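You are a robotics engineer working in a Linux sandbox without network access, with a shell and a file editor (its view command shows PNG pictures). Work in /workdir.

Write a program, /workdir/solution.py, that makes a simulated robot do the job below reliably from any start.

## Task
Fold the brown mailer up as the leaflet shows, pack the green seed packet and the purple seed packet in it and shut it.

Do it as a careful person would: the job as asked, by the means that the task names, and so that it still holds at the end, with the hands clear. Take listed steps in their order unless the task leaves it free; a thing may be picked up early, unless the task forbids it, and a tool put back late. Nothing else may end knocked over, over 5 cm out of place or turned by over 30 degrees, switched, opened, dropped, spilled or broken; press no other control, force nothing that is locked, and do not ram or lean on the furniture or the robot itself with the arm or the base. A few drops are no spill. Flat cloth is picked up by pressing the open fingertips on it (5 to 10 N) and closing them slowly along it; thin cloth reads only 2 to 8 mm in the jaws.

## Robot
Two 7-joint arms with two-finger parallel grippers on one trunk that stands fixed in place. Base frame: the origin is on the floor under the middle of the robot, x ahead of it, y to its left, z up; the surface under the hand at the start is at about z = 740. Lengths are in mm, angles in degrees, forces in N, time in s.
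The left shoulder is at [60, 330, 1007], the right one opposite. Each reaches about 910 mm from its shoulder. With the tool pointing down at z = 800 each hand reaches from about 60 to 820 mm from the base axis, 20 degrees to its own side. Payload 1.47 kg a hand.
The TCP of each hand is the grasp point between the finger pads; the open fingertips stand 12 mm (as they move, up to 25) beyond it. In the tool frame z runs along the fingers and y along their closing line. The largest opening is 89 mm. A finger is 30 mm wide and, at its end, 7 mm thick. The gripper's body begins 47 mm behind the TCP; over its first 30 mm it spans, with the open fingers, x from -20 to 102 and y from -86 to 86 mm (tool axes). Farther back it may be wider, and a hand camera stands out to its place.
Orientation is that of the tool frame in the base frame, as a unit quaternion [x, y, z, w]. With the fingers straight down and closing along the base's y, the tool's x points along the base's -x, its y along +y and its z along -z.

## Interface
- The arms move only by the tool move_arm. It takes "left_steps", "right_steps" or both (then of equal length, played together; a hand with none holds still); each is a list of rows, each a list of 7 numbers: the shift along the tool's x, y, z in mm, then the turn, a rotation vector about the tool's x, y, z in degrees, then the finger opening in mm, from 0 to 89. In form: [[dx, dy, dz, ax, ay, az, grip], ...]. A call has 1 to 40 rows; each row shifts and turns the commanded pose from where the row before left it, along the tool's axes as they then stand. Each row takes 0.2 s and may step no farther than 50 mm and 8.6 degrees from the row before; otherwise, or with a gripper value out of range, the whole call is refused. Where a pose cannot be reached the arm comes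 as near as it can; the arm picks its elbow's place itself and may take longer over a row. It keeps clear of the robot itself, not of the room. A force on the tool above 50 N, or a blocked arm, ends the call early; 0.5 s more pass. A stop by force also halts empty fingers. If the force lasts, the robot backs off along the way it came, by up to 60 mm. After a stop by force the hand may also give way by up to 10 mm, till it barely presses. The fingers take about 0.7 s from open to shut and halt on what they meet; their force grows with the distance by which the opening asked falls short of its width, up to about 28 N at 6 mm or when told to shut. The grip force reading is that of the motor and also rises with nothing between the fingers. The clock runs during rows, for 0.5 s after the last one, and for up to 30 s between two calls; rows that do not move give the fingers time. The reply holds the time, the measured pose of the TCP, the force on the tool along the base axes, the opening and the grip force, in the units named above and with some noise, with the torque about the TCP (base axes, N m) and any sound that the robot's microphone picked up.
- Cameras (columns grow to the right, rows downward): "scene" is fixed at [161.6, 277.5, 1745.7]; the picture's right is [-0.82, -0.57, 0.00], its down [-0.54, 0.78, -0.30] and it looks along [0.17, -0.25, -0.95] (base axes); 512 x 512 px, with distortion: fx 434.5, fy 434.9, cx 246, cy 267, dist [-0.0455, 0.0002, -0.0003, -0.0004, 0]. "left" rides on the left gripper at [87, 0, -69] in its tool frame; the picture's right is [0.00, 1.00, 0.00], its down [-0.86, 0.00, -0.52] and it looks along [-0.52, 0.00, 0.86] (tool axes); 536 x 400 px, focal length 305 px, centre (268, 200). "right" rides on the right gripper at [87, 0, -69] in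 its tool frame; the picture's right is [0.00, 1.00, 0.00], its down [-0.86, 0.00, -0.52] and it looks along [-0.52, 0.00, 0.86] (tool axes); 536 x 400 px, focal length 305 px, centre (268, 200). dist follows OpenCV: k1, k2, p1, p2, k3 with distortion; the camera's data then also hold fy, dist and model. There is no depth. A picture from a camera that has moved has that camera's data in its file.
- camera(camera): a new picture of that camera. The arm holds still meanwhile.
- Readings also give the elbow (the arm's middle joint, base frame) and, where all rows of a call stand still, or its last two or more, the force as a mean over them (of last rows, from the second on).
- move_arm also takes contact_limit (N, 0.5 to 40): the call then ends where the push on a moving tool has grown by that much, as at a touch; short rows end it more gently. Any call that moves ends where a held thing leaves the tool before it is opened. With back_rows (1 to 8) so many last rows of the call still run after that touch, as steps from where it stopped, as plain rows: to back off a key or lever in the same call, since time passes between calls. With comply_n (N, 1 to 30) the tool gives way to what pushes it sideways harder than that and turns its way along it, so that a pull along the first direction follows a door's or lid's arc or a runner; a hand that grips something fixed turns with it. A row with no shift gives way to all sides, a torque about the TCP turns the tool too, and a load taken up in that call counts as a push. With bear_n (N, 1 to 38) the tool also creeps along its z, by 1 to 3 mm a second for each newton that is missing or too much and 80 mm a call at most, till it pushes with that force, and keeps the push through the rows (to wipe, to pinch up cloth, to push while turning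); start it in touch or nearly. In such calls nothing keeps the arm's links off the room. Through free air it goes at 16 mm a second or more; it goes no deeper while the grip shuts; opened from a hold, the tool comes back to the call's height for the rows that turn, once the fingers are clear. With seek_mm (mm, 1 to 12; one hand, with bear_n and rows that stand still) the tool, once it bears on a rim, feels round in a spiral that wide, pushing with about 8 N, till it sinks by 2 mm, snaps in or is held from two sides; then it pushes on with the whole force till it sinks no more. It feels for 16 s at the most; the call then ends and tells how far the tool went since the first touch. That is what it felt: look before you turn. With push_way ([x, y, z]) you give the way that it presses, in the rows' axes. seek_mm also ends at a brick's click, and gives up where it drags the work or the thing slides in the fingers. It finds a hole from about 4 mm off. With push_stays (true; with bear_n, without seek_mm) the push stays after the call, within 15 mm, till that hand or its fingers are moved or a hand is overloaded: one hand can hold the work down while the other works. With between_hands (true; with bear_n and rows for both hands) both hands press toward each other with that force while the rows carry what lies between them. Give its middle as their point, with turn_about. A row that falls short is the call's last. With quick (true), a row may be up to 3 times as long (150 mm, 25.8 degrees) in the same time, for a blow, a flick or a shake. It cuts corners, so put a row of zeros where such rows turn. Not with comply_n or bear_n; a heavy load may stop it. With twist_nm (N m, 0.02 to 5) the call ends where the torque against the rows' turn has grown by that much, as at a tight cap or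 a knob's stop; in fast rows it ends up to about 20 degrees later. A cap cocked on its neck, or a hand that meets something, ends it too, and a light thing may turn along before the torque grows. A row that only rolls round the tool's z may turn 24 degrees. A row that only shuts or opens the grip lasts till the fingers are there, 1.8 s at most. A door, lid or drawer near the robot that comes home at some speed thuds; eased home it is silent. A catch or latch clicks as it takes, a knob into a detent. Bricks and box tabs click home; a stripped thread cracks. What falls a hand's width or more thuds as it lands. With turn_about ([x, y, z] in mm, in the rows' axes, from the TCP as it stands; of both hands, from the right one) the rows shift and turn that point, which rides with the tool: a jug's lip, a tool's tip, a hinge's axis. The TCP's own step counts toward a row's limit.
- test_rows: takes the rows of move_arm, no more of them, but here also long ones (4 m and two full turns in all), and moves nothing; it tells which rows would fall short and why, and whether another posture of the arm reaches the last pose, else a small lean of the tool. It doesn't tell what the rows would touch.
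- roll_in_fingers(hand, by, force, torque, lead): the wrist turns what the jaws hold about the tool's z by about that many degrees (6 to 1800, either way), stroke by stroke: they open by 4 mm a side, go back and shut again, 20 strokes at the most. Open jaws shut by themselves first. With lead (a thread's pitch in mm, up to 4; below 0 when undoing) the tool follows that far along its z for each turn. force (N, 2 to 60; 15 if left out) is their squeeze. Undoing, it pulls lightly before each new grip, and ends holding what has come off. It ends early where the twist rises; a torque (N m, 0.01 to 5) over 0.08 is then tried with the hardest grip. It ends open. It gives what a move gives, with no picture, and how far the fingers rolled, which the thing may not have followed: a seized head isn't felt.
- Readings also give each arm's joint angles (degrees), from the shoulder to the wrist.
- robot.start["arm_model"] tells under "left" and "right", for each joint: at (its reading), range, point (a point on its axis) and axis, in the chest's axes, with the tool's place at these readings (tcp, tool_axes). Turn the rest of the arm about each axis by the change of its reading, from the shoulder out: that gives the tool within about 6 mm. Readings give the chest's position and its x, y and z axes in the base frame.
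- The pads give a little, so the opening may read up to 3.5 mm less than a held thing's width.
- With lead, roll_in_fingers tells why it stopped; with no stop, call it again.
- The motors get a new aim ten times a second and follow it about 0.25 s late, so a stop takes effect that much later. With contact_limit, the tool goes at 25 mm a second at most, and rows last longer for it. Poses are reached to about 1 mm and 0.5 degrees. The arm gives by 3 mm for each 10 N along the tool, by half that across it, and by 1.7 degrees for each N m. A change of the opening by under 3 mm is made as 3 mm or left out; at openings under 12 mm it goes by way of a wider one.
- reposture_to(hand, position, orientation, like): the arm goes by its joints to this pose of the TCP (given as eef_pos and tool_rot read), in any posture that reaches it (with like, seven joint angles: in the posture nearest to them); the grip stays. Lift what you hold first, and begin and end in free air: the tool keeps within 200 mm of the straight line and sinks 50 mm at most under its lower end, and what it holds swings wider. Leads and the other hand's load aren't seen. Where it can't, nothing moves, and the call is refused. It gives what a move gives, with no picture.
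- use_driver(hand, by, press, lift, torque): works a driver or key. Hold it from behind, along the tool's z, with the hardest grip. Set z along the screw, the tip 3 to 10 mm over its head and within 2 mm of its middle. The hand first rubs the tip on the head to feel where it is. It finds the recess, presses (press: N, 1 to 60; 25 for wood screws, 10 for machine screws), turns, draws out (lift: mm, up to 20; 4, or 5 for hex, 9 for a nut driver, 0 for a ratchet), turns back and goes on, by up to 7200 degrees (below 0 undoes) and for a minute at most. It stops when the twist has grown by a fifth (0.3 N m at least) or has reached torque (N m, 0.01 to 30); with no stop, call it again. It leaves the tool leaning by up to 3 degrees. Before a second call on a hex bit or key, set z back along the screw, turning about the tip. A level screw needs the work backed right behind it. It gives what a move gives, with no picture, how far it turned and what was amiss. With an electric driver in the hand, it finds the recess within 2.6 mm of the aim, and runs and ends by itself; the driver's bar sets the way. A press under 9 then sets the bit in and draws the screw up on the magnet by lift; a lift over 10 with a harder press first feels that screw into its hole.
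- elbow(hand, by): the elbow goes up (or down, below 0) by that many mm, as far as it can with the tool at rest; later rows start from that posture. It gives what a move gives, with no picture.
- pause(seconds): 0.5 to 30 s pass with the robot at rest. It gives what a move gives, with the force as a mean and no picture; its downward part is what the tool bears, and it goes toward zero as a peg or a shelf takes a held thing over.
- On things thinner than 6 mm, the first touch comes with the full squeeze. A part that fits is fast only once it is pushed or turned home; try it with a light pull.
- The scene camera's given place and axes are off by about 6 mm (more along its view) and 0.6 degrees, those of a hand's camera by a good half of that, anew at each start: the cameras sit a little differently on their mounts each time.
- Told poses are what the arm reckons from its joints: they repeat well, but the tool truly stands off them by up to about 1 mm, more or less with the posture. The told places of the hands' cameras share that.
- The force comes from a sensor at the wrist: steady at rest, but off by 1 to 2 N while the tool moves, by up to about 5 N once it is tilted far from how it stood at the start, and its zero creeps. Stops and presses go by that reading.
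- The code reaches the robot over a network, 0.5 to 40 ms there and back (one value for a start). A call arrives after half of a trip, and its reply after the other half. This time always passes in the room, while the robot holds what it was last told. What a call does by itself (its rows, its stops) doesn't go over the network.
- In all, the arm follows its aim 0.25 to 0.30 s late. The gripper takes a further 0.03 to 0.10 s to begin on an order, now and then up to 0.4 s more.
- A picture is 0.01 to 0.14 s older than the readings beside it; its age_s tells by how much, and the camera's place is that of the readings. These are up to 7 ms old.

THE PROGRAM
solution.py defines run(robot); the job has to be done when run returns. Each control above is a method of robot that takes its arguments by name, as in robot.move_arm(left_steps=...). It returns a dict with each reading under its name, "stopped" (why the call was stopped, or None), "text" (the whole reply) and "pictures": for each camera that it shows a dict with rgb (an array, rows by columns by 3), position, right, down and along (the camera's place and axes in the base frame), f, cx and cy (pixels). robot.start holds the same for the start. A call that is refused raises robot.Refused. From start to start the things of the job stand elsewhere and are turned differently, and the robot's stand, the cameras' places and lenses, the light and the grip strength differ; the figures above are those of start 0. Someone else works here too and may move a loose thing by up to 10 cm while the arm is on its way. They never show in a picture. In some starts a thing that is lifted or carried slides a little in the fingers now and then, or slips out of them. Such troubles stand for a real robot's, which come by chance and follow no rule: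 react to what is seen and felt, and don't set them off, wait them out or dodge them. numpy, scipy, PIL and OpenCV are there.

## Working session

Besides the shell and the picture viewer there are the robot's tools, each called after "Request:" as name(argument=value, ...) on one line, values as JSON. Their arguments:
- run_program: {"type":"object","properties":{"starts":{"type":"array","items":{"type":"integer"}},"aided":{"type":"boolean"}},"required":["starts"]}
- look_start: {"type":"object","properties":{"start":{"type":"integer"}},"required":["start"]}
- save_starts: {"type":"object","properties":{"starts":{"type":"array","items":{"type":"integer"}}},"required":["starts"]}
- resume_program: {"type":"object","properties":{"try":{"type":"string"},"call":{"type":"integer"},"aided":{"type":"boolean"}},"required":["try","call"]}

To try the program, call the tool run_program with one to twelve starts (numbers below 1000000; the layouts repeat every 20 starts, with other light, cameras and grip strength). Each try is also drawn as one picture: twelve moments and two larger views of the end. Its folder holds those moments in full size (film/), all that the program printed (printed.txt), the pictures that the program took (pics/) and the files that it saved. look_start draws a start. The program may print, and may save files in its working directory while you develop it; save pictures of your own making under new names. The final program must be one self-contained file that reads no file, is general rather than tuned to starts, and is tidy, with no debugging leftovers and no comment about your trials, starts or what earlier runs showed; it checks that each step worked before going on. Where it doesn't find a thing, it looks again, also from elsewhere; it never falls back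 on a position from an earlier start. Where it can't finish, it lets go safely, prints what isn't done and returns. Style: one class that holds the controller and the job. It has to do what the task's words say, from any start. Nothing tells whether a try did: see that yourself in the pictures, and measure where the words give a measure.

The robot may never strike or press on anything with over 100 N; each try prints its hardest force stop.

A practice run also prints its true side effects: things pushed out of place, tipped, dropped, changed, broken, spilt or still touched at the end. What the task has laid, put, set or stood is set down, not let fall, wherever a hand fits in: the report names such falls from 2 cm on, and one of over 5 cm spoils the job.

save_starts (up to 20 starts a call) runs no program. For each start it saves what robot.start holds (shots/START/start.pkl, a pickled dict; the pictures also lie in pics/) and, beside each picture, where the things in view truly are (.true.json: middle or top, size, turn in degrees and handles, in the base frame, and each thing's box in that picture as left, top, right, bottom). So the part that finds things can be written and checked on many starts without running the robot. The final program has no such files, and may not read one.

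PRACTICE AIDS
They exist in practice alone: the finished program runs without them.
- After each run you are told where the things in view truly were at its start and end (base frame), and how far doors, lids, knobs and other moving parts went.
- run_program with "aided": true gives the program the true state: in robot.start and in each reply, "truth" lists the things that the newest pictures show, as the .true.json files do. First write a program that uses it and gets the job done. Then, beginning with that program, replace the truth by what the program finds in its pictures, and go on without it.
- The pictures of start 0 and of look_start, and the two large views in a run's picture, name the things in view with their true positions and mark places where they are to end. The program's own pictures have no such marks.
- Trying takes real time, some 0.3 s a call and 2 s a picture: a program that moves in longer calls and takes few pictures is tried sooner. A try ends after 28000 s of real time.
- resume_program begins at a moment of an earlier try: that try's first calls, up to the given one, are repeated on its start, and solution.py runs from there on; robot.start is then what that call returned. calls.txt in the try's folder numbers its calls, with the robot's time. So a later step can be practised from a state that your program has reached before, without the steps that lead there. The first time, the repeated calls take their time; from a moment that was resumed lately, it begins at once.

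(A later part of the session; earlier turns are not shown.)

```bash
cd /workdir; ls; ls src dev; wc -l src/*; ls runs | tail -15
```

```text
dev
pics
runs
shots
solution.py
src
start0
dev:
bik.py
dry.py
dry2.py
dry3.py
dryall.sh
e1.py
e10.py
e11.py
e12.py
e13.py
e2.py
e3.py
e4.py
e5.py
e6.py
e7.py
e8.py
e9.py
geom.py
lib0.py
lib1.py
lockb.py
m.py
map1.py
mk.sh
mk2.py
mk3.py
mkx.py
model.py
mont.py
pk.py
rect.py
revis.py
scanb.py
showmap.py
side2d.py
sidelog.py
sub.py
tail.py
vis.py
vt1.py
why.py
x1.py
x2.py
x3.py

src:
a_geometry.py
b_poses.py
c_motion.py
d2_finding.py
d_vision.py
e_job.py
  289 src/a_geometry.py
  319 src/b_poses.py
  307 src/c_motion.py
  282 src/d2_finding.py
  166 src/d_vision.py
  626 src/e_job.py
 1989 total
056_start115
056_start120
057_start112
058_start112
059_start101
059_start103
059_start105
059_start108
059_start110
059_start115
060_start101
061_start101
062_start108
063_start108
064_start108
```

```bash
cd /workdir; cat src/a_geometry.py src/b_poses.py
```

```text
"""Folds a roll-end mailer from its flat blank, packs two seed packets in it and shuts it.

Lengths are in mm, angles in degrees, forces in N. A hand pose is a tuple (TCP, tool axes,
finger opening). The mailer frame has its origin on the table under the middle of the base
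panel, with u toward the lid, v to the left and z up; a place is its (x, y, yaw) on the table.
"""
import re
from contextlib import suppress

import cv2
import numpy as np
from scipy.optimize import minimize
from scipy.spatial.transform import Rotation

SIGN = {'left': 1, 'right': -1}
OTHER = {'left': 'right', 'right': 'left'}
COLOURS = ('green', 'purple')
X, Y, Z = np.eye(3)


# ------------------------------------------------------------------------------- geometry

def vec(*values):
    return np.array(values, float)


def sind(angle):
    return np.sin(np.radians(angle))


def cosd(angle):
    return np.cos(np.radians(angle))


def unit(v):
    return v / np.maximum(np.linalg.norm(v, axis=-1, keepdims=True), 1e-9)


def dot(a, b):
    return (a * b).sum(-1)


def wrap(angle):
    return (angle + 180) % 360 - 180


def bearing(v):
    return np.degrees(np.arctan2(v[..., 1], v[..., 0]))


def turn(axis, angle):
    """Rotation matrix about a unit axis, or a stack of them for an array of angles."""
    x, y, z = axis
    cross = np.array([[0, -z, y], [z, 0, -x], [-y, x, 0]], float)
    angle = np.asarray(angle, float)[..., None, None]
    return np.eye(3) + sind(angle) * cross + (1 - cosd(angle)) * (cross @ cross)


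def turn_between(a, b):
    """Rotation vector, in the axes a, that leads from the axes a to the axes b."""
    return Rotation.from_matrix(a.T @ b).as_rotvec(degrees=True)


def between(start, goal, count):
    """Poses in equal steps from start (left out) to goal, all with the goal's opening."""
    twist = turn_between(start[1], goal[1])
    return [(start[0] + k * (goal[0] - start[0]),
             start[1] @ Rotation.from_rotvec(k * twist, degrees=True).as_matrix(), goal[2])
            for k in np.arange(1, count + 1) / count]


def steps_between(start, goal, step, sweep):
    """How many steps of at most that many mm and degrees lead from one pose to another."""
    return int(max(np.linalg.norm(goal[0] - start[0]) / step,
                   np.linalg.norm(turn_between(start[1], goal[1])) / sweep) - 1e-6) + 1


def rows_through(poses):
    """The rows of move_arm that lead from the first pose through the others."""
    return [[*map(float, a[1].T @ (b[0] - a[0])), *map(float, turn_between(a[1], b[1])), float(b[2])]
            for a, b in zip(poses, poses[1:])]


def grid(*axes):
    return np.stack(np.meshgrid(*axes, indexing='ij'), -1).reshape(-1, len(axes)).astype(float)


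def spread(points, places):
    """Mailer-frame points as they lie at each of the places, z counted from the table."""
    places = np.atleast_2d(places)
    return points @ turn(Z, -places[:, 2]) + (places * (1, 1, 0))[:, None]


def apart(places, place):
    """How far places lie from another, a degree counting as much as 2.5 mm."""
    return np.linalg.norm((places - place) * (1, 1, 2.5), axis=-1)


def sample(image, pixels, outside=0):
    """Interpolated values of an image at an array of (column, row) points."""
    flat = pixels.reshape(-1, 2).astype(np.float32)
    padded = np.pad(flat, ((0, 1000 - len(flat) % 1000), (0, 0))).reshape(-1, 1000, 2)
    values = cv2.remap(image, padded, None, cv2.INTER_LINEAR, borderValue=outside)
    return values.reshape(-1)[:len(flat)].reshape(pixels.shape[:-1])


# ----------------------------------------------------------------------------- the mailer

def cut_pattern():
    """Panels of the blank: name -> (parent, point on the hinge, hinge axis, flat outline)."""
    def mirrored(half):
        return half + [(u, -v) for u, v in half[::-1]]

    panels = {
        'base': (None, (0, 0), X, mirrored([(-49, 78.5), (49, 78.5)])),
        'front wall': ('base', (-49, 0), Y,
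                       mirrored([(-49, 75), (-109, 75), (-109, 10.5), (-101.5, 7.5), (-99, 2)])),
        'back wall': ('base', (49, 0), -Y, mirrored([(49, 75), (110, 75)])),
        'lid': ('back wall', (110, 0), -Y, mirrored([(110, 67), (204.5, 67)])),
        'flap': ('lid', (204.5, 0), -Y,
                 mirrored([(204.5, 62), (239, 62), (248, 59), (254.5, 51.5), (257.5, 42)])),
    }
    ear = [(52, 75), (52, 115), (55, 119), (91.5, 119), (106.5, 93), (107, 75)]
    wing = [(113, 67), (113.5, 77), (119.5, 90), (133, 104.5), (151, 118), (178.5, 118), (197, 67)]
    for side, s in SIGN.items():
        for name, parent, hinge, outline in (
                ('front ear', 'front wall', 75, [(-u, v) for u, v in ear]),
                ('back ear', 'back wall', 75, ear),
                ('wall', 'base', 78.5, [(-50, 78.5), (50, 78.5), (50, 139.5), (-50, 139.5)]),
                ('rim', side + ' wall', 139.5, [(-46, 139.5), (46, 139.5), (46, 146), (-46, 146)]),
                ('inner wall', side + ' rim', 146, [(-46, 146), (46, 146), (43, 204), (-43, 204)]),
                ('wing', 'lid', 67, wing)):
            panels[f'{side} {name}'] = (parent, (0, s * hinge), s * X, [(u, s * v) for u, v in outline])
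    return panels


CARD = 3.0
PANELS = cut_pattern()
NAMES = list(PANELS)
PANEL_CORNERS = [np.array([(u, v, z) for u, v in outline for z in (0, CARD)]) for *_, outline in PANELS.values()]
PLAN_CORNER = vec(-115, -210)
PACKET = vec(80, 52, 18)
LATCHED = 74  # a side whose tab is not in its slot springs back far below this angle
TUCKED = 68  # and a lid whose flap is not inside the box, below this


def draw_plan():
    """The flat blank as a 1 mm map of panel numbers, -1 beside the card."""
    plan = np.full((420, 380), -1, np.int32)
    for number, (*_, outline) in enumerate(PANELS.values()):
        cv2.fillPoly(plan, [np.round(outline - PLAN_CORNER).astype(np.int32)], number)
    return plan


PLAN = draw_plan()


def panel_at(flat):
    column, row = np.moveaxis(np.round(flat[..., :2] - PLAN_CORNER), -1, 0)
    return PLAN[np.clip(row, 0, 419).astype(int), np.clip(column, 0, 379).astype(int)]


def outline_samples():
    """Points along all panels' edges: panel number, flat point, outward normal, flutes showing."""
    found = []
    for number, (*_, outline) in enumerate(PANELS.values()):
        corners = np.c_[outline, np.full(len(outline), CARD / 2)]
        way_round = np.sign(cv2.contourArea(np.float32(outline), True))
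        for a, b in zip(corners, np.roll(corners, -1, 0)):
            count = max(1, round(np.linalg.norm(b - a) / 5))
            normal = way_round * np.cross(unit(b - a), Z)
            found += [(number, a + (b - a) * (k + 0.5) / count, normal) for k in range(count)]
    numbers, points, normals = map(np.array, zip(*found))
    return numbers, points, normals, (panel_at(points + 1.6 * normals) < 0) & (np.abs(normals[:, 0]) > 0.7)


def face_samples(spacing):
    """Points all over the panels: panel number, flat point."""
    points = grid(np.arange(-105, 260, spacing), np.arange(-200, 205, spacing), [CARD / 2])
    numbers = panel_at(points)
    return numbers[numbers >= 0], points[numbers >= 0]


EDGE_PANEL, EDGE_POINT, EDGE_NORMAL, EDGE_FLUTED = outline_samples()
FACE_PANEL, FACE_POINT = face_samples(16)


def folded(angles):
    """Rotations and shifts that take each panel from the flat blank to the given fold angles."""
    rotations, shifts = [np.eye(3)], [np.zeros(3)]
    for name in NAMES[1:]:
        parent, hinge, axis, _ = PANELS[name]
        rotation, shift = rotations[NAMES.index(parent)], shifts[NAMES.index(parent)]
        bend, hinge = turn(axis, angles.get(name, 0)), vec(*hinge, CARD / 2)
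        rotations.append(rotation @ bend)
        shifts.append(rotation @ (hinge - bend @ hinge) + shift)
    return np.array(rotations), np.array(shifts)


def carried(shape, numbers, flat_points):
    rotations, shifts = shape
    return np.einsum('nij,nj->ni', rotations[numbers], flat_points) + shifts[numbers]


def mailer_points(shape):
    return np.vstack([carried(shape, EDGE_PANEL[::2], EDGE_POINT[::2]), carried(shape, FACE_PANEL, FACE_POINT)])


def hanging_on(name):
    """Numbers of a panel and of all that are hinged to it further out."""
    return [NAMES.index(name)] + [n for child in NAMES if PANELS[child][0] == name for n in hanging_on(child)]


def card_depth(shape, eye, rays):
    """How far each ray runs from the eye till it meets card; infinite where it meets none."""
    rotations, shifts = shape
    origin = np.einsum('kji,kj->ki', rotations, eye - shifts)[:, None]
    rays = rays @ rotations
    depth = (CARD / 2 - origin[..., 2]) / (rays[..., 2] + 1e-9)
    hit = panel_at(origin + depth[..., None] * rays) == np.arange(len(NAMES))[:, None]
    return np.where(hit & (depth > 0), depth, np.inf).min(0)


# ------------------------------------------------------------------------------- the hand

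CAMERA_AT = vec(87, 0, -69)
CAMERA_AXES = np.array([Y, (-cosd(31), 0, -sind(31)), (-sind(31), 0, cosd(31))])
LINK_RADII = vec(58, 45, 45, 48, 50, 50, 42, 60, 65, 68, 68)  # of the balls that stand for an arm
CORNERS = grid((-1, 1), (-1, 1), (-1, 1))
SKIN = np.array([p for p in grid((-1, 0, 1), (-1, 0, 1), (-1, -0.5, 0, 0.5, 1)) if abs(p).max() == 1])


def reach(opening):
    """How far the fingertips stand beyond the TCP."""
    return np.sqrt(55 ** 2 - (opening / 2 - 9) ** 2) - 30


def hand_boxes(pose):
    """The hand at a pose as boxes (middles, half sizes, axes); the last is the camera."""
    def bar(start, end, half_x, half_y):
        along = vec(0, *end) - vec(0, *start)
        axes = np.column_stack([X, np.cross(unit(along), X), unit(along)])
        return vec(0, *start) + along / 2, (half_x, half_y, np.linalg.norm(along) / 2), axes

    position, axes, opening = pose
    tip, half, square = reach(opening), opening / 2, np.eye(3)
    knuckle_y = np.interp(opening, (0, 45, 89), (46, 65, 79))
    knuckle_z = np.interp(opening, (0, 45, 89), (-38, -50, -68))
    boxes = []
    for s in (-1, 1):
        boxes += [((0, s * (half + 3), tip - 20), (15.5, 3, 20), square),
                  ((0, s * (half + 6), tip - 26), (15.5, 6, 18), square),
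                  bar((s * (half + 9), tip - 44), (s * (half + 28), tip - 63), 15, 7),
                  bar((s * (half + 9), tip - 44), (s * 20, -76), 14, 6),
                  bar((s * (half + 24), tip - 61), (s * (knuckle_y + 3), knuckle_z), 7, 6),
                  bar((s * knuckle_y, knuckle_z + 4), (s * 40, -88), 7, 6)]
    boxes += [((4, 0, -70), (25, 50, 23), square), ((1, 0, -122), (35, 48, 30), square),
              ((-46, 0, -101), (13, 17, 22), square), ((0, 0, -215), (38, 38, 65), square),
              ((55, 0, -110), (6, 6, 29), turn(Y, 59)), ((88, 0, -84), (15, 15, 15), turn(Y, -31))]
    middles, sizes, turns = (np.array(part, float) for part in zip(*boxes))
    return position + middles @ axes.T, sizes, axes @ turns


def box_points(boxes, pattern=SKIN):
    middles, sizes, axes = boxes
    return (middles[:, None] + (pattern * sizes[:, None]) @ axes.transpose(0, 2, 1)).reshape(-1, 3)


def box_distances(boxes, points):
    """Distance of each point from the nearest box; below zero inside one."""
    middles, sizes, axes = boxes
    beyond = np.abs((points.reshape(-1, 3) - middles[:, None]) @ axes) - sizes[:, None]
    distances = np.linalg.norm(np.maximum(beyond, 0), axis=-1) + np.minimum(beyond.max(-1), 0)
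    return distances.min(0).reshape(points.shape[:-1])


def arm_room(boxes, links, other_boxes, other_links):
    """Room between each arm's links and the other arm with its hand."""
    gaps = (np.linalg.norm(links[..., None, :] - other_links[..., None, :, :], axis=-1) - LINK_RADII).min(-1)
    return (np.min([gaps, box_distances(boxes, other_links), box_distances(other_boxes, links)], 0) - LINK_RADII).min(-1)


def box_depth(boxes, eye, rays, margin):
    """How far each ray runs from the eye till it meets one of the boxes, grown by a margin."""
    middles, sizes, axes = boxes
    origin, rays = (eye - middles[:, None]) @ axes, rays @ axes + 1e-9
    a, b = (-sizes[:, None] - margin - origin) / rays, (sizes[:, None] + margin - origin) / rays
    enter, leave = np.minimum(a, b).max(-1), np.maximum(a, b).min(-1)
    return np.where((enter < leave) & (enter > 0), enter, np.inf).min(0)


# ------------------------------------------------------------------------------ hand poses

def down(azimuth):
    """Tool axes with the fingers straight down and the camera on the side of the azimuth."""
    return turn(Z, azimuth) @ np.diag([1.0, -1.0, -1.0])


def lean(azimuth, tilt):
    """Rotation that leans the hand's body toward the azimuth."""
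    return turn((-sind(azimuth), cosd(azimuth), 0), tilt)


def tips_at(point, axes, opening=0, toward=None, out=0):
    """Pose with the middle of the fingertips at a point.

    With toward, it is the tip of the finger that lies that way, out mm behind its pad.
    """
    aside = 0 if toward is None else (opening / 2 + out) * np.sign(axes[:, 1] @ toward)
    return vec(*point) - axes @ vec(0, aside, reach(opening)), axes, opening


def lowest_tip(pose):
    """The middle of the lowest edge of the fingertips."""
    position, axes, opening = pose
    corners = position + grid((-15, 15), (-opening / 2 - 5, opening / 2 + 5), [reach(opening)]) @ axes.T
    return corners[corners[:, 2] < corners[:, 2].min() + 2].mean(0)


def pressing(point, axes, opening):
    return vec(*point) - lowest_tip((np.zeros(3), axes, opening)), axes, opening


def moved(pose, shift):
    return pose[0] + shift, pose[1], pose[2]


def opened(pose, opening):
    return pose[0], pose[1], opening


def swung(pose, pivot, rotation):
    return pivot + rotation @ (pose[0] - pivot), rotation @ pose[1], pose[2]


def looking(eye, target, azimuth, opening=0):
    """Pose whose camera looks from eye at target, the picture's top toward the azimuth."""
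    along = unit(vec(*target) - eye)
    right = unit(np.cross(along, (cosd(azimuth), sind(azimuth), 0)))
    axes = np.array([right, np.cross(along, right), along]).T @ CAMERA_AXES
    return vec(*eye) - axes @ CAMERA_AT, axes, opening


# Poses in the mailer frame. s is +1 for the left hand or side and -1 for the right.

BASE_HOLD = pressing((42, 0, CARD), lean(0, 41) @ down(0), 89)
FRONT_HINGE = vec(-49, 0, CARD / 2)
FRONT_RETREAT = vec(-35, 0, 45)


def wall_pinch(s, full=False):
    """In a full box the fingers stay above the packets."""
    return tips_at((-49, 40 * s, 47 if full else 28), lean(90 * s, 15) @ down(90 * s))


def slide_hold(s):
    return pressing((0, 105 * s, CARD), down(0), 0)


def back_hold(s):
    return pressing((84, 45 * s, CARD), lean(90 * s, 20) @ lean(0, 25) @ down(0), 0)


def side_hold(s):
    return pressing((0, 172 * s, CARD), lean(90 * s, 12) @ down(90 * s), 60)


def rim_hold(s):
    return tips_at((-5, 86.5 * s, 62), lean(90 * s, 20) @ down(90 * s), 60)


def front_bite(s):
    """One pad against the edge of the flat front wall."""
    return tips_at((-109, 30 * s, 0), lean(180, 2.5) @ down(-90 * s), 89, -X)


def front_push(s, angle):
    """One finger driving the front wall over: first by its edge, then on its face."""
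    axes = lean(180, 20) @ down(-90 * s)
    along, under = vec(-cosd(angle), 0, sind(angle)), vec(-sind(angle), 0, -cosd(angle))
    hinge = FRONT_HINGE + Y * np.interp(angle, (60, 120), (30 * s, 0))
    if angle < 70:
        return tips_at(hinge + 60 * along + CARD / 2 * under + 12 * axes[:, 2], axes, 50, -X)
    return tips_at(hinge + 47 * along + CARD / 2 * under, axes, 24, -X)


def base_raised(pinch, angle):
    """The pinch on the front wall, with the base swung up about the back wall's crease."""
    shift = 98 * vec(1 - cosd(angle), 0, sind(angle))
    return moved(swung(pinch, FRONT_HINGE, turn(Y, 0.4 * angle)), shift)


def back_push(s, angle):
    """Shut fingers driving the back wall over: by the wing while the lid is in the way."""
    axes = lean(0, 20) @ down(90 * s)
    along, under = vec(cosd(angle), 0, sind(angle)), vec(sind(angle), 0, -cosd(angle))
    hinge = vec(49, s * np.interp(angle, (110, 130), (95, 0)), CARD / 2) + CARD / 2 * under
    if angle < 72:
        return tips_at(hinge + 143 * along + 20 * axes[:, 2], axes, 0, -X, 12)
    radius = np.interp(angle, (110, 135), (123, 47))
    return tips_at(hinge + radius * along, axes, 0, -X, np.interp(angle, (72, 110), (12, 6)))


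def back_entry(s, angle):
    """The way in under the wing."""
    return [moved(back_push(s, angle), shift) for shift in ((14, 55 * s, 10), (14, 0, 0))]


def back_retreat(s):
    return [moved(back_push(s, 135), shift) for shift in ((0, 0, 0), (50, 20 * s, 20), (105, 60 * s, 45))]


def back_righting(s):
    """From above, behind the wing, and on till the back wall stands upright."""
    behind = moved(back_push(s, 72), 14 * X)
    return [moved(behind, 50 * Z), behind, back_push(s, 85), back_push(s, 104)]


def flap_follower(angle, radius):
    """Where a fingertip 30 mm wide is while it swings a flap about an upright crease.

    Returns its distances in from the panel that bears the flap and out from the crease.
    """
    corner = -15 if angle <= 90 else 15
    return (radius * sind(angle) - CARD / 2 * cosd(angle) + corner,
            radius * cosd(angle) + CARD / 2 * sind(angle))


def ear_push(s, end, angle):
    """end is -1 for the front ear and +1 for the back ear."""
    inward, out = flap_follower(angle, 34 if angle <= 90 else np.interp(angle, (135, 155), (20, 30)))
    return tips_at((end * (49 - inward), s * (79.2 + out), 10), lean(90 * s, 45) @ down(180))


def ear_entry(s, end, angle):
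    return moved(ear_push(s, end, angle), (0, 25 * s, 70))


def wing_push(s, angle, lid):
    inward, out = flap_follower(angle, 34)
    give = -5 * cosd(angle) * (angle > 15) - 40 * sind(lid)
    return tips_at((49 - inward + give, s * (70.4 + out), 102), lean(90 * s, 55) @ down(180))


def side_pose(s, v, z, tilt, opening):
    """The tip of the inner finger at (v, z) in the cross-section of a side wall."""
    return tips_at((-16, s * v, z), lean(90 * s, tilt) @ down(180), opening, -s * Y, 3)


def side_sweep(s):
    """Shut fingers go under the inner wall, stand the side up and tip the inner wall inward."""
    way = ((220, 26), (187, 26), (177, 48), (152.5, 80.5), (117, 99.5), (82, 97), (67, 89), (57.5, 82), (51.5, 74.5))
    return [side_pose(s, v, z, 45, 0) for v, z in way]


def side_backed(s, v, z, tilt):
    """The inner finger at (v, z), with the outer one against the upright wall."""
    room = 80.5 - v
    return side_pose(s, v, z, tilt, (room / cosd(tilt) if tilt > 0 else room * cosd(tilt) - (64 - z) * sind(tilt)) - 3)


def side_catch(s):
    """The open fingers stand the sprung side up again, the inner one passing over it."""
    way = ((135, 68, 5, 80), (100, 70, 10, 80), (70, 71, 18, 72), (48, 70, 24, 60), (35, 70, 24, 52))
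    return [side_pose(s, *point) for point in way] + [side_backed(s, 33, 68, 22)]


def rim_crease(s):
    """Pressed close to the rim, the side bends at the rim's outer crease alone."""
    way = ((41, 68, 22), (49, 66, 22), (49, 62, 17), (48.5, 59, 14), (48, 56, 12), (48, 53, 12))
    return [side_backed(s, *point) for point in way]


def side_roll(s):
    """The inner finger rolls the inner wall down over the ears."""
    way = ((43, 53, 9), (38, 50, 6), (36, 44, 3), (38, 35, -2), (42.5, 26, -5), (50.5, 20, -6), (58, 19, -5),
           (63, 18, -4))
    return [side_backed(s, *point) for point in way]


def side_clamp(s):
    return [tips_at((-16, s * v, 18), lean(90 * s, tilt) @ down(180)) for v, tilt in ((73.5, -3.5), (75, 0))]


def over_rim(s):
    return [tips_at((-18, 74 * s, 94), down(azimuth * s)) for azimuth in (110, 90, 60, 140)]


def upright(angle):
    """Direction in the lid's cross-section, leaning from the vertical toward the front."""
    return vec(-sind(angle), 0, cosd(angle))


LID_HINGE = vec(49, 0, 62.5)
LID_LENGTH = 94.5


def flap_pinch(s, lid, tilt, opening=0):
    point = LID_HINGE + LID_LENGTH * upright(lid) + 22 * upright(tilt) + 5 * s * Y
    return tips_at(point, lean(180, tilt) @ down(90 * s), opening)


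def lid_push(lid):
    """Shut fingers behind the lid."""
    u, _, z = LID_HINGE + 80 * upright(lid) + CARD / 2 * upright(lid - 90)
    return tips_at((max(u, 50.5 - LID_LENGTH * sind(lid)) + 15.5, 0, z), down(0))


def lid_lift(lid, flap):
    """Shut fingers in front of the flap's end."""
    return tips_at(LID_HINGE + LID_LENGTH * upright(lid) + 53 * upright(lid + flap) - vec(15, 0, 20), down(0))


def tuck_grip(s, lid, flap, tilt, radius=35, slack=0):
    """One fingertip on the flap and the other on the lid, so that the opening sets the bend."""
    point = LID_HINGE + LID_LENGTH * upright(lid) + radius * upright(lid + flap) \
        + CARD / 2 * upright(lid + flap - 90)
    normal = upright(lid - 90)
    opening = (CARD / 2 - (point - LID_HINGE) @ normal) / (upright(tilt - 90) @ normal)
    point = point + slack / 2 * upright(tilt + 90) + 5 * s * Y
    return tips_at(point, lean(180, tilt) @ down(90 * s), min(89, opening + slack), -X)


def tuck_way(s, lid=0):
    """The flap is bent past the square, so that its end comes down inside the front wall."""
    way = ((33, 76, -14), (37, 89, -5), (42, 102, 3), (47, 113, 10), (53, 117, 15), (59, 116, 18),
           (64, 112, 20, 32))
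    return [tuck_grip(s, *point) for point in way if point[0] > min(lid, 50) - 3]


def lid_press(s, lid, radius, tilt):
    """The back finger on the lid, the front finger clear of the front wall."""
    point = LID_HINGE + radius * upright(lid) + CARD / 2 * upright(lid - 90) + 5 * s * Y
    return tips_at(point, lean(180, tilt) @ down(90 * s), 75, X)


def lid_way(s):
    way = ((66, 50, 20), (70, 55, 14), (76, 65, 7), (83, 75, 0), (88, 80, 0))
    return [lid_press(s, *point) for point in way]


def packet_grip(x, y, yaw, bottom, opening):
    """Fingers on the long sides of a packet; the hand leans toward its camera, clear of the lid."""
    position, axes, _ = tips_at((x, y, bottom + 7), lean(yaw, 15) @ down(yaw), PACKET[1])
    return position, axes, opening


def needs(step, s):
    """What a step asks of the mailer's place, done by the hand on the side s.

    Returns that hand's strokes, each with the pose of the hand that holds meanwhile, and the
    points under which there has to be table.
    """
    pinch, base = wall_pinch(-s, step == 'wing'), [(-40, -60), (-40, 60), (45, -60), (45, 60)]
    wing = [moved(wing_push(s, 0, 0), (14, 40 * s, 10)), wing_push(s, 165, 0)]
    if step == 'front':
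        push = [moved(front_bite(s), 70 * Z), front_bite(s)] + [front_push(s, a) for a in (15, 90, 150)]
        push.append(moved(front_push(s, 65), FRONT_RETREAT))
        return [(push, BASE_HOLD)], base + [(-120, 15 * s), (-120, 45 * s)]
    if step == 'back':
        swing = [base_raised(wall_pinch(s), a) for a in (0, 50, 100)]
        push = back_entry(s, 20) + [back_push(s, a) for a in (70, 110, 145)] + back_retreat(s)[1:]
        return ([(swing, back_hold(-s)), (swing[:1], side_hold(-s)), (push, side_hold(-s))],
                base + [(-35, -175 * s), (35, -175 * s)])
    if step == 'ears':
        return [([ear_entry(s, end, -50), ear_push(s, end, -50), ear_push(s, end, 165)], pinch)
                for end in (-1, 1)], base
    if step == 'side':
        sweep = side_sweep(s)
        strokes = ([moved(sweep[0], 60 * Z), sweep[0], sweep[4], sweep[-1]],
                   side_catch(s)[::2] + side_roll(s)[2::3], back_righting(s)[::3])
        return [(stroke, pinch) for stroke in strokes], base
    if step == 'wing':
        return [(wing, pinch)], base
    if step == 'lid':
        crease = [moved(flap_pinch(s, 0, 0, 40), 50 * Z), flap_pinch(s, -90, 30)]
        push = [moved(lid_push(-42), (12, 0, 70)), lid_push(70)]
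        tuck = [tuck_grip(s, 30, 62, -20), tuck_way(s)[-1], lid_way(s)[-1]]
        return [(stroke, rim_hold(-s)) for stroke in (wing, crease, push, tuck)], base
    carry = [packet_grip(0, v, 180, z, 52) for v, z in ((165 * s, 25), (-12, 82), (0, CARD))]
    return [(carry, None)], base


# ------------------------------------------------------------------------- map of the table

CELL = 5
MAP_CORNER = vec(0, -800)
MAP_POINTS = (grid(np.arange(200), np.arange(320)) * CELL + MAP_CORNER).reshape(200, 320, 2)


def map_value(image, points):
    cells = np.round((points[..., :2] - MAP_CORNER) / CELL).astype(int)
    return image[np.clip(cells[..., 0], 0, image.shape[0] - 1), np.clip(cells[..., 1], 0, image.shape[1] - 1)]


def map_of(points):
    image = np.zeros(MAP_POINTS.shape[:2], np.uint8)
    cells = np.round((points[..., :2].reshape(-1, 2) - MAP_CORNER) / CELL).astype(int)
    image[tuple(np.clip(cells, 0, np.array(image.shape) - 1).T)] = 1
    return image > 0


def distance_to(mask):
    return CELL * cv2.distanceTransform(np.uint8(~mask), cv2.DIST_L2, 5)


def packet_points(place):
    return spread(grid(np.linspace(-40, 40, 17), np.linspace(-26, 26, 11), [PACKET[2]]), place)[0]
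```

```bash
cd /workdir; cat src/c_motion.py
```

```text
class Packer:
    """The controller and the job. A step that doesn't work out raises RuntimeError."""

    def __init__(self, robot):
        self.robot = robot
        self.reading = robot.start
        self.arms = {hand: self.read_arm(hand) for hand in SIGN}
        self.aim = {hand: self.measured(hand) for hand in SIGN}
        self.zero = {hand: np.zeros(3) for hand in SIGN}
        self.duty = dict.fromkeys(SIGN)
        self.load = dict.fromkeys(SIGN)
        self.seated = np.zeros(2)
        self.clicked = False
        self.white = {hand: np.ones(3) for hand in SIGN}
        self.mount = {hand: np.zeros(6) for hand in SIGN}
        self.table = 740.0
        self.survey_views = []
        self.blocked = np.ones(MAP_POINTS.shape[:2], bool)
        self.support = ~self.blocked
        self.heights = np.full(self.blocked.shape, 120.0)
        self.place = None
        self.angles = dict.fromkeys(NAMES, 0.0)
        self.packets = {}
        self.packed = []
        self.done = set()
        self.locked = {side + ' rim' for side in SIGN}
        self.shunned = []

    # ------------------------------------------------------------------------- kinematics

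    def read_arm(self, hand):
        model = self.robot.start['arm_model'][hand]
        chest, axes = vec(*self.robot.start['chest position']), np.array(self.robot.start['chest axes'])
        return dict(at=vec(*model['at']), range=np.array(model['range']),
                    point=np.array(model['point']) @ axes + chest, axis=unit(np.array(model['axis']) @ axes),
                    tcp=vec(*model['tcp']) @ axes + chest, tool=(np.array(model['tool_axes']) @ axes).T)

    def forward(self, hand, joints):
        """TCPs, tool axes, and points and directions of the joints' axes, for rows of joint angles."""
        arm = self.arms[hand]
        rotation, shift = np.tile(np.eye(3), (len(joints), 1, 1)), np.zeros((len(joints), 3))
        points, axes = [], []
        for point, axis, angle in zip(arm['point'], arm['axis'], (joints - arm['at']).T):
            points.append(rotation @ point + shift)
            axes.append(rotation @ axis)
            rotation = rotation @ turn(axis, angle)
            shift = points[-1] - rotation @ point
        return rotation @ arm['tcp'] + shift, rotation @ arm['tool'], np.stack(points, 1), np.stack(axes, 1)

    def solve(self, hand, positions, tools):
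        """Joint angles with the elbow up for rows of tool poses, and the degrees they have to spare."""
        arm = self.arms[hand]
        joints = np.tile(vec(0, 0, 0, 110, 0, 70, 0), (len(positions), 1))
        joints[:, 0] = bearing(positions - 250 * tools[:, :, 2] - arm['point'][0]) * np.sign(arm['axis'][0, 2])
        _, now, _, axes = self.forward(hand, joints)
        joints[:, 6] = np.degrees(np.arctan2(dot(np.cross(now[:, :, 0], tools[:, :, 0]), axes[:, 6]),
                                             dot(now[:, :, 0], tools[:, :, 0])))
        used = [0, 1, 3, 4, 5, 6]
        for _ in range(16):
            tcp, now, points, axes = self.forward(hand, joints)
            miss = np.c_[(positions - tcp) / 300, Rotation.from_matrix(tools @ now.transpose(0, 2, 1)).as_rotvec()]
            slopes = np.concatenate([np.cross(axes, tcp[:, None] - points) / 300, axes], 2)[:, used]
            change = np.degrees(np.linalg.solve(slopes @ slopes.transpose(0, 2, 1) + 1e-3 * np.eye(6),
                                                slopes @ miss[..., None])[..., 0])
            joints[:, used] += change * np.minimum(1, 20 / (np.abs(change).max(1, keepdims=True) + 1e-9))
        joints[:, 6] = wrap(joints[:, 6])
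        # The elbow must not come straight, nor the wrist in line with the forearm.
        low = np.maximum(arm['range'][:, 0], (-180, -180, -180, 22, -180, 5, -180))
        spare = np.minimum(joints - low, arm['range'][:, 1] - joints).min(1)
        wrist_out = np.linalg.norm((points[:, 4:] - arm['point'][0])[..., :2], axis=-1).min(1)
        sound = (np.linalg.norm(miss, axis=1) < 0.01) & (wrist_out > 150) & (points[:, 4:, 0].min(1) > 60)
        return joints, np.where(sound, spare, -1)

    def spare(self, hand, poses):
        return self.solve(hand, np.array([p[0] for p in poses]), np.array([p[1] for p in poses]))[1]

    def joints(self, hand):
        return vec(*self.reading[hand + '_joint angles'])

    def links(self, hand, joints):
        """Points along the forearm, at the flange and the elbow, and along the upper arm, for rows of joint angles."""
        _, _, points, axes = self.forward(hand, joints)
        shoulder, _, upper, elbow, wrist, _, flange = np.split(points, 7, axis=1)
        up = axes[:, 4:5] * np.sign(dot(axes[:, 4:5], elbow - wrist))[..., None]
        return np.concatenate([wrist + np.arange(0, 301, 60)[:, None] * up, flange, elbow,
                               shoulder + vec(0.3, 0.65, 1)[:, None] * (upper - shoulder)], 1)

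    # ----------------------------------------------------------------------------- moving

    def call(self, control, **arguments):
        """Calls a control of the robot, and keeps its readings and what it has heard."""
        reply = getattr(self.robot, control)(**arguments)
        self.clicked |= 'click' in reply['text']
        if 'left_eef_pos' in reply:
            self.reading = reply
        return reply

    def measured(self, hand):
        return (vec(*self.reading[hand + '_eef_pos']), Rotation.from_quat(self.reading[hand + '_tool_rot']).as_matrix(),
                float(np.clip(self.reading[hand + '_width'], 0, 89)))

    def world(self, pose, place=None):
        x, y, yaw = self.place if place is None else place
        return moved(swung(pose, np.zeros(3), turn(Z, yaw)), (x, y, self.table))

    def local(self, pose):
        x, y, yaw = self.place
        return swung(moved(pose, -vec(x, y, self.table)), np.zeros(3), turn(Z, -yaw))

    def tare(self, hand):
        self.zero[hand] = vec(*self.reading[hand + '_wrist_force'])

    def force(self, hand):
        """The force on a hand since it was tared, in the mailer's axes."""
        return turn(Z, -self.place[2]) @ (vec(*self.reading[hand + '_wrist_force']) - self.zero[hand])

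    def move(self, paths, step=30, sweep=8, rest=0, limit=None):
        """Leads hands together through base-frame poses. False if a push of limit N ended it."""
        ends = {hand: [self.aim[hand]] for hand in paths}
        for goals in zip(*paths.values()):
            count = max(steps_between(way[-1], goal, step, sweep) for way, goal in zip(ends.values(), goals))
            for way, goal in zip(ends.values(), goals):
                way += between(way[-1], goal, count)
        ends = {hand: way[1:] + way[-1:] * rest for hand, way in ends.items()}
        options = {} if limit is None else {'contact_limit': limit}
        while any(ends.values()):
            rows = {hand + '_steps': rows_through([self.aim[hand]] + way[:40]) for hand, way in ends.items()}
            self.call('move_arm', **rows, **options)
            why = self.reading['stopped'] or ('out of reach' in self.reading['text'] and 'a pose is out of reach')
            row = re.search(r'row (\d+)', why or '')
            played = int(row.group(1)) if row else 40
            self.aim.update({hand: way[:played][-1] for hand, way in ends.items()})
            if why:
                rest_of_way = {hand: way[played - 1:] or way[-1:] for hand, way in ends.items()}
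                return not self.after_stop(why, paths, limit) and self.move(rest_of_way, step, sweep, 0, limit)
            ends = {hand: way[40:] for hand, way in ends.items()}
        return True

    def after_stop(self, why, moving, limit):
        """A stop takes the push off both hands: renews the holder's. True if it was a touch."""
        meant = dict(self.aim)
        self.aim = {hand: opened(self.measured(hand), meant[hand][2]) for hand in SIGN}
        touch = bool(limit) and 'changed' in why
        if 'held thing left' in why:
            if any(self.load[hand] for hand in moving):
                raise RuntimeError('the packet slipped out of the fingers')
        elif not touch:
            if 'reach' in why or 'blocked' in why:
                self.shun_place()
            raise RuntimeError(why)
        for hand in SIGN:
            if self.duty[hand] and hand not in moving:
                self.move({hand: [meant[hand]]})
        return touch

    def shun_place(self):
        """The next try of this step is to have the mailer stand elsewhere."""
        if self.place is not None:
            self.shunned.append(self.place)

    def go(self, hand, poses, **options):
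        """Leads a hand through mailer-frame poses."""
        return self.move({hand: [self.world(pose) for pose in poses]}, **options)

    def ease(self, hand, poses, limit=12, **options):
        """The same, where nothing should resist."""
        if not self.go(hand, poses, limit=limit, **options):
            raise RuntimeError(f'the {hand} hand met something in its way')

    def nudge(self, hand, shift, **options):
        return self.go(hand, [moved(self.local(self.aim[hand]), shift)], **options)

    def set_grip(self, hand, opening):
        self.move({hand: [opened(self.aim[hand], opening)]}, rest=3)
        return self.reading[hand + '_width']

    def bear(self, hand, push, level=True):
        """Creeps until the hand presses down with that force; with level, without a side force."""
        give = vec(0.15 * level, 0.15 * level, 0.28)
        for _ in range(8):
            miss = push * Z - self.force(hand)
            if abs(miss[2]) < max(1, 0.15 * push) and np.abs(miss * give).max() < 0.7:
                return
            self.nudge(hand, np.clip(-give * miss, -4, 4))
        if abs(push - self.force(hand)[2]) > max(2, 0.4 * push):
            raise RuntimeError(f'the {hand} hand found nothing to press on')

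    def clearances(self, hand, poses):
        """For each base-frame pose: the room to the mailer, the other hand, its arm and the table."""
        other = OTHER[hand]
        mailer = np.zeros((1, 3)) if self.place is None else mailer_points(self.shape())
        fellow, links = hand_boxes(self.aim[other]), self.links(other, self.joints(other)[None])[0]
        joints, spare = self.solve(hand, np.array([p[0] for p in poses]), np.array([p[1] for p in poses]))
        heights = self.with_packets(self.heights)
        for pose, own_links, degrees in zip(poses, self.links(hand, joints), spare):
            boxes = hand_boxes(pose)
            if self.load[hand]:
                held = (pose[0] + 17 * pose[1][:, 2], PACKET / 2, pose[1] @ turn(Y, 15))
                boxes = [np.concatenate([part, [extra]]) for part, extra in zip(boxes, held)]
            corners = box_points(boxes, CORNERS)
            yield vec(box_distances(boxes, mailer).min(), box_distances(boxes, box_points(fellow)).min(),
                      arm_room(boxes, own_links, fellow, links) if degrees > 0 else -1000,
                      (corners[:, 2] - self.table - map_value(heights, corners)).min())

    def detours(self, hand, start, goal, free, thorough):
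        """Ways to try: (pose after the start, pose before the goal, least height, bulge between them)."""
        homeward = unit((self.arms[hand]['point'][0] - (start[0] + goal[0]) / 2) * (0.3, 1, 0))
        if not thorough:
            for back, height, aside in ((0, 0, 0), (0, 110, 0), (0, 180, 0), (70, 0, 0), (70, 180, 0), (0, 260, 0),
                                        (0, 180, 110), (70, 260, 0), (70, 180, 110), (0, 260, 110), (70, 260, 110)):
                out, into = (moved(p, -back * (p[0][2] < self.table + 180) * p[1][:, 2]) for p in (start, goal))
                yield out, into, height, aside * homeward
            return
        chance = np.random.default_rng(0)
        shifts = chance.uniform((-150, -150, 0), (150, 150, 120), (30, 3))
        outs, intos = ([end] + [moved(end, shift) for shift in shifts if free([end, moved(end, shift)])]
                       for end in (start, goal))
        for _ in range(80):
            yield (outs[chance.integers(len(outs))], intos[chance.integers(len(intos))],
                   chance.choice((0, 0, 180, 260, 320)), chance.uniform(0, 150) * homeward + chance.uniform(0, 60) * Z)

    def route(self, hand, goal, thorough=False):
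        """A free way to a base-frame pose, or None. The wrist turns as its joints allow."""
        start, first = self.aim[hand], self.joints(hand)
        last, spare = self.solve(hand, goal[0][None], goal[1][None])
        at_start, at_goal = self.clearances(hand, [start, goal])
        if spare[0] < 3 or (at_goal[:3] < (0, 0, 12)).any():
            return None

        def free(way):
            # A hand that starts or ends in a tight spot may be as close on its way out or in.
            poses = [p for a, b in zip(way, way[1:]) for p in between(a, b, steps_between(a, b, 25, 15))]
            for pose, room in zip(poses, self.clearances(hand, poses)):
                allowed = [ends - 3 + 0.15 * np.linalg.norm(pose[0] - end[0])
                           for ends, end in ((at_start, start), (at_goal, goal))]
                if (room < np.minimum(14, np.minimum(*allowed))).any():
                    return False
            return True

        shares = np.linspace(0, 1, 11)
        tools = self.forward(hand, first + shares[:, None] * (last - first))[1]
        tools = [start[1], *Rotation.from_matrix(tools[1:-1]).as_matrix(), goal[1]]
        for out, into, height, bulge in self.detours(hand, start, goal, free, thorough):
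            a, b = (p + max(0, self.table + height - p[2]) * Z for p in (out[0], into[0]))
            way = [(a + k * (b - a) + min(1, 4 * k, 4 - 4 * k) * bulge, tool, goal[2] if k else start[2])
                   for k, tool in zip(shares, tools)]
            way = [start, out, *way, into, goal]
            if free(way):
                way = [pose for before, pose in zip(way, way[1:])
                       if np.linalg.norm(pose[0] - before[0]) > 0.1 or pose[1] is not before[1]] or [goal]
                if 'fall short' not in self.call('test_rows', **{hand + '_steps': rows_through([start] + way)})['text']:
                    return way
        return None

    def travel(self, hand, *goals):
        """Takes a hand through free air to the first of the base-frame poses that it can get to."""
        for thorough in (False, False, True):
            way = next(filter(None, (self.route(hand, goal, thorough) for goal in goals)), None)
            if way:
                self.move({hand: way}, step=25 if self.load[hand] else 45, sweep=8.5, rest=1)
                self.straighten(hand, way[-1])
                self.aim[hand] = opened(self.measured(hand), way[-1][2])
                return
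            if not self.duty[OTHER[hand]]:
                self.withdraw(OTHER[hand])
        self.shun_place()
        raise RuntimeError(f'the {hand} hand finds no free way')

    def straighten(self, hand, pose):
        """Takes the arm by its joints to a pose in free air, unless its elbow is up there already."""
        position, axes, _ = pose
        joints = self.solve(hand, position[None], axes[None])[0][0]
        if np.abs(joints - self.joints(hand)).max() > 30 and not self.load[hand]:
            with suppress(self.robot.Refused):
                self.call('reposture_to', hand=hand, position=position.tolist(), like=joints.tolist(),
                          orientation=Rotation.from_matrix(axes).as_quat().tolist())
                self.aim[hand] = opened(pose, self.aim[hand][2])

    def home(self, hand):
        return vec(330, 420 * SIGN[hand], self.table + 330), down(0), self.aim[hand][2]

    def withdraw(self, hand):
        """Takes an idle hand up and out of the way."""
        goal = self.home(hand)
        if np.linalg.norm(self.aim[hand][0] - goal[0]) > 5:
            way = self.route(hand, goal) or self.route(hand, goal, thorough=True)
            self.move({hand: way or []}, step=45, sweep=8.5)

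    def back_off(self):
        """Lets go of everything and draws both hands out of the work, for a fresh try."""
        for hand in sorted(SIGN, key=lambda h: self.duty[h] is not None):
            try:
                self.aim[hand] = opened(self.measured(hand), self.aim[hand][2])
                if self.load[hand] and self.reading[hand + '_width'] > 10:
                    self.move({hand: [moved(self.aim[hand], (self.table - self.aim[hand][0][2]) * Z)]}, limit=4)
                    self.set_grip(hand, 62)
                elif self.aim[hand][2] < 10 and self.reading[hand + '_width'] > 1.5:
                    self.set_grip(hand, self.reading[hand + '_width'] + 18)
                self.load[hand] = self.duty[hand] = None
                position, axes, _ = self.aim[hand]
                if position[2] < self.table + 200:
                    self.move({hand: [moved(self.aim[hand], 35 * Z - 50 * axes[:, 2])]}, step=12)
            except (RuntimeError, self.robot.Refused) as trouble:
                print(f'backing off: {trouble}')
            self.load[hand] = self.duty[hand] = None
```

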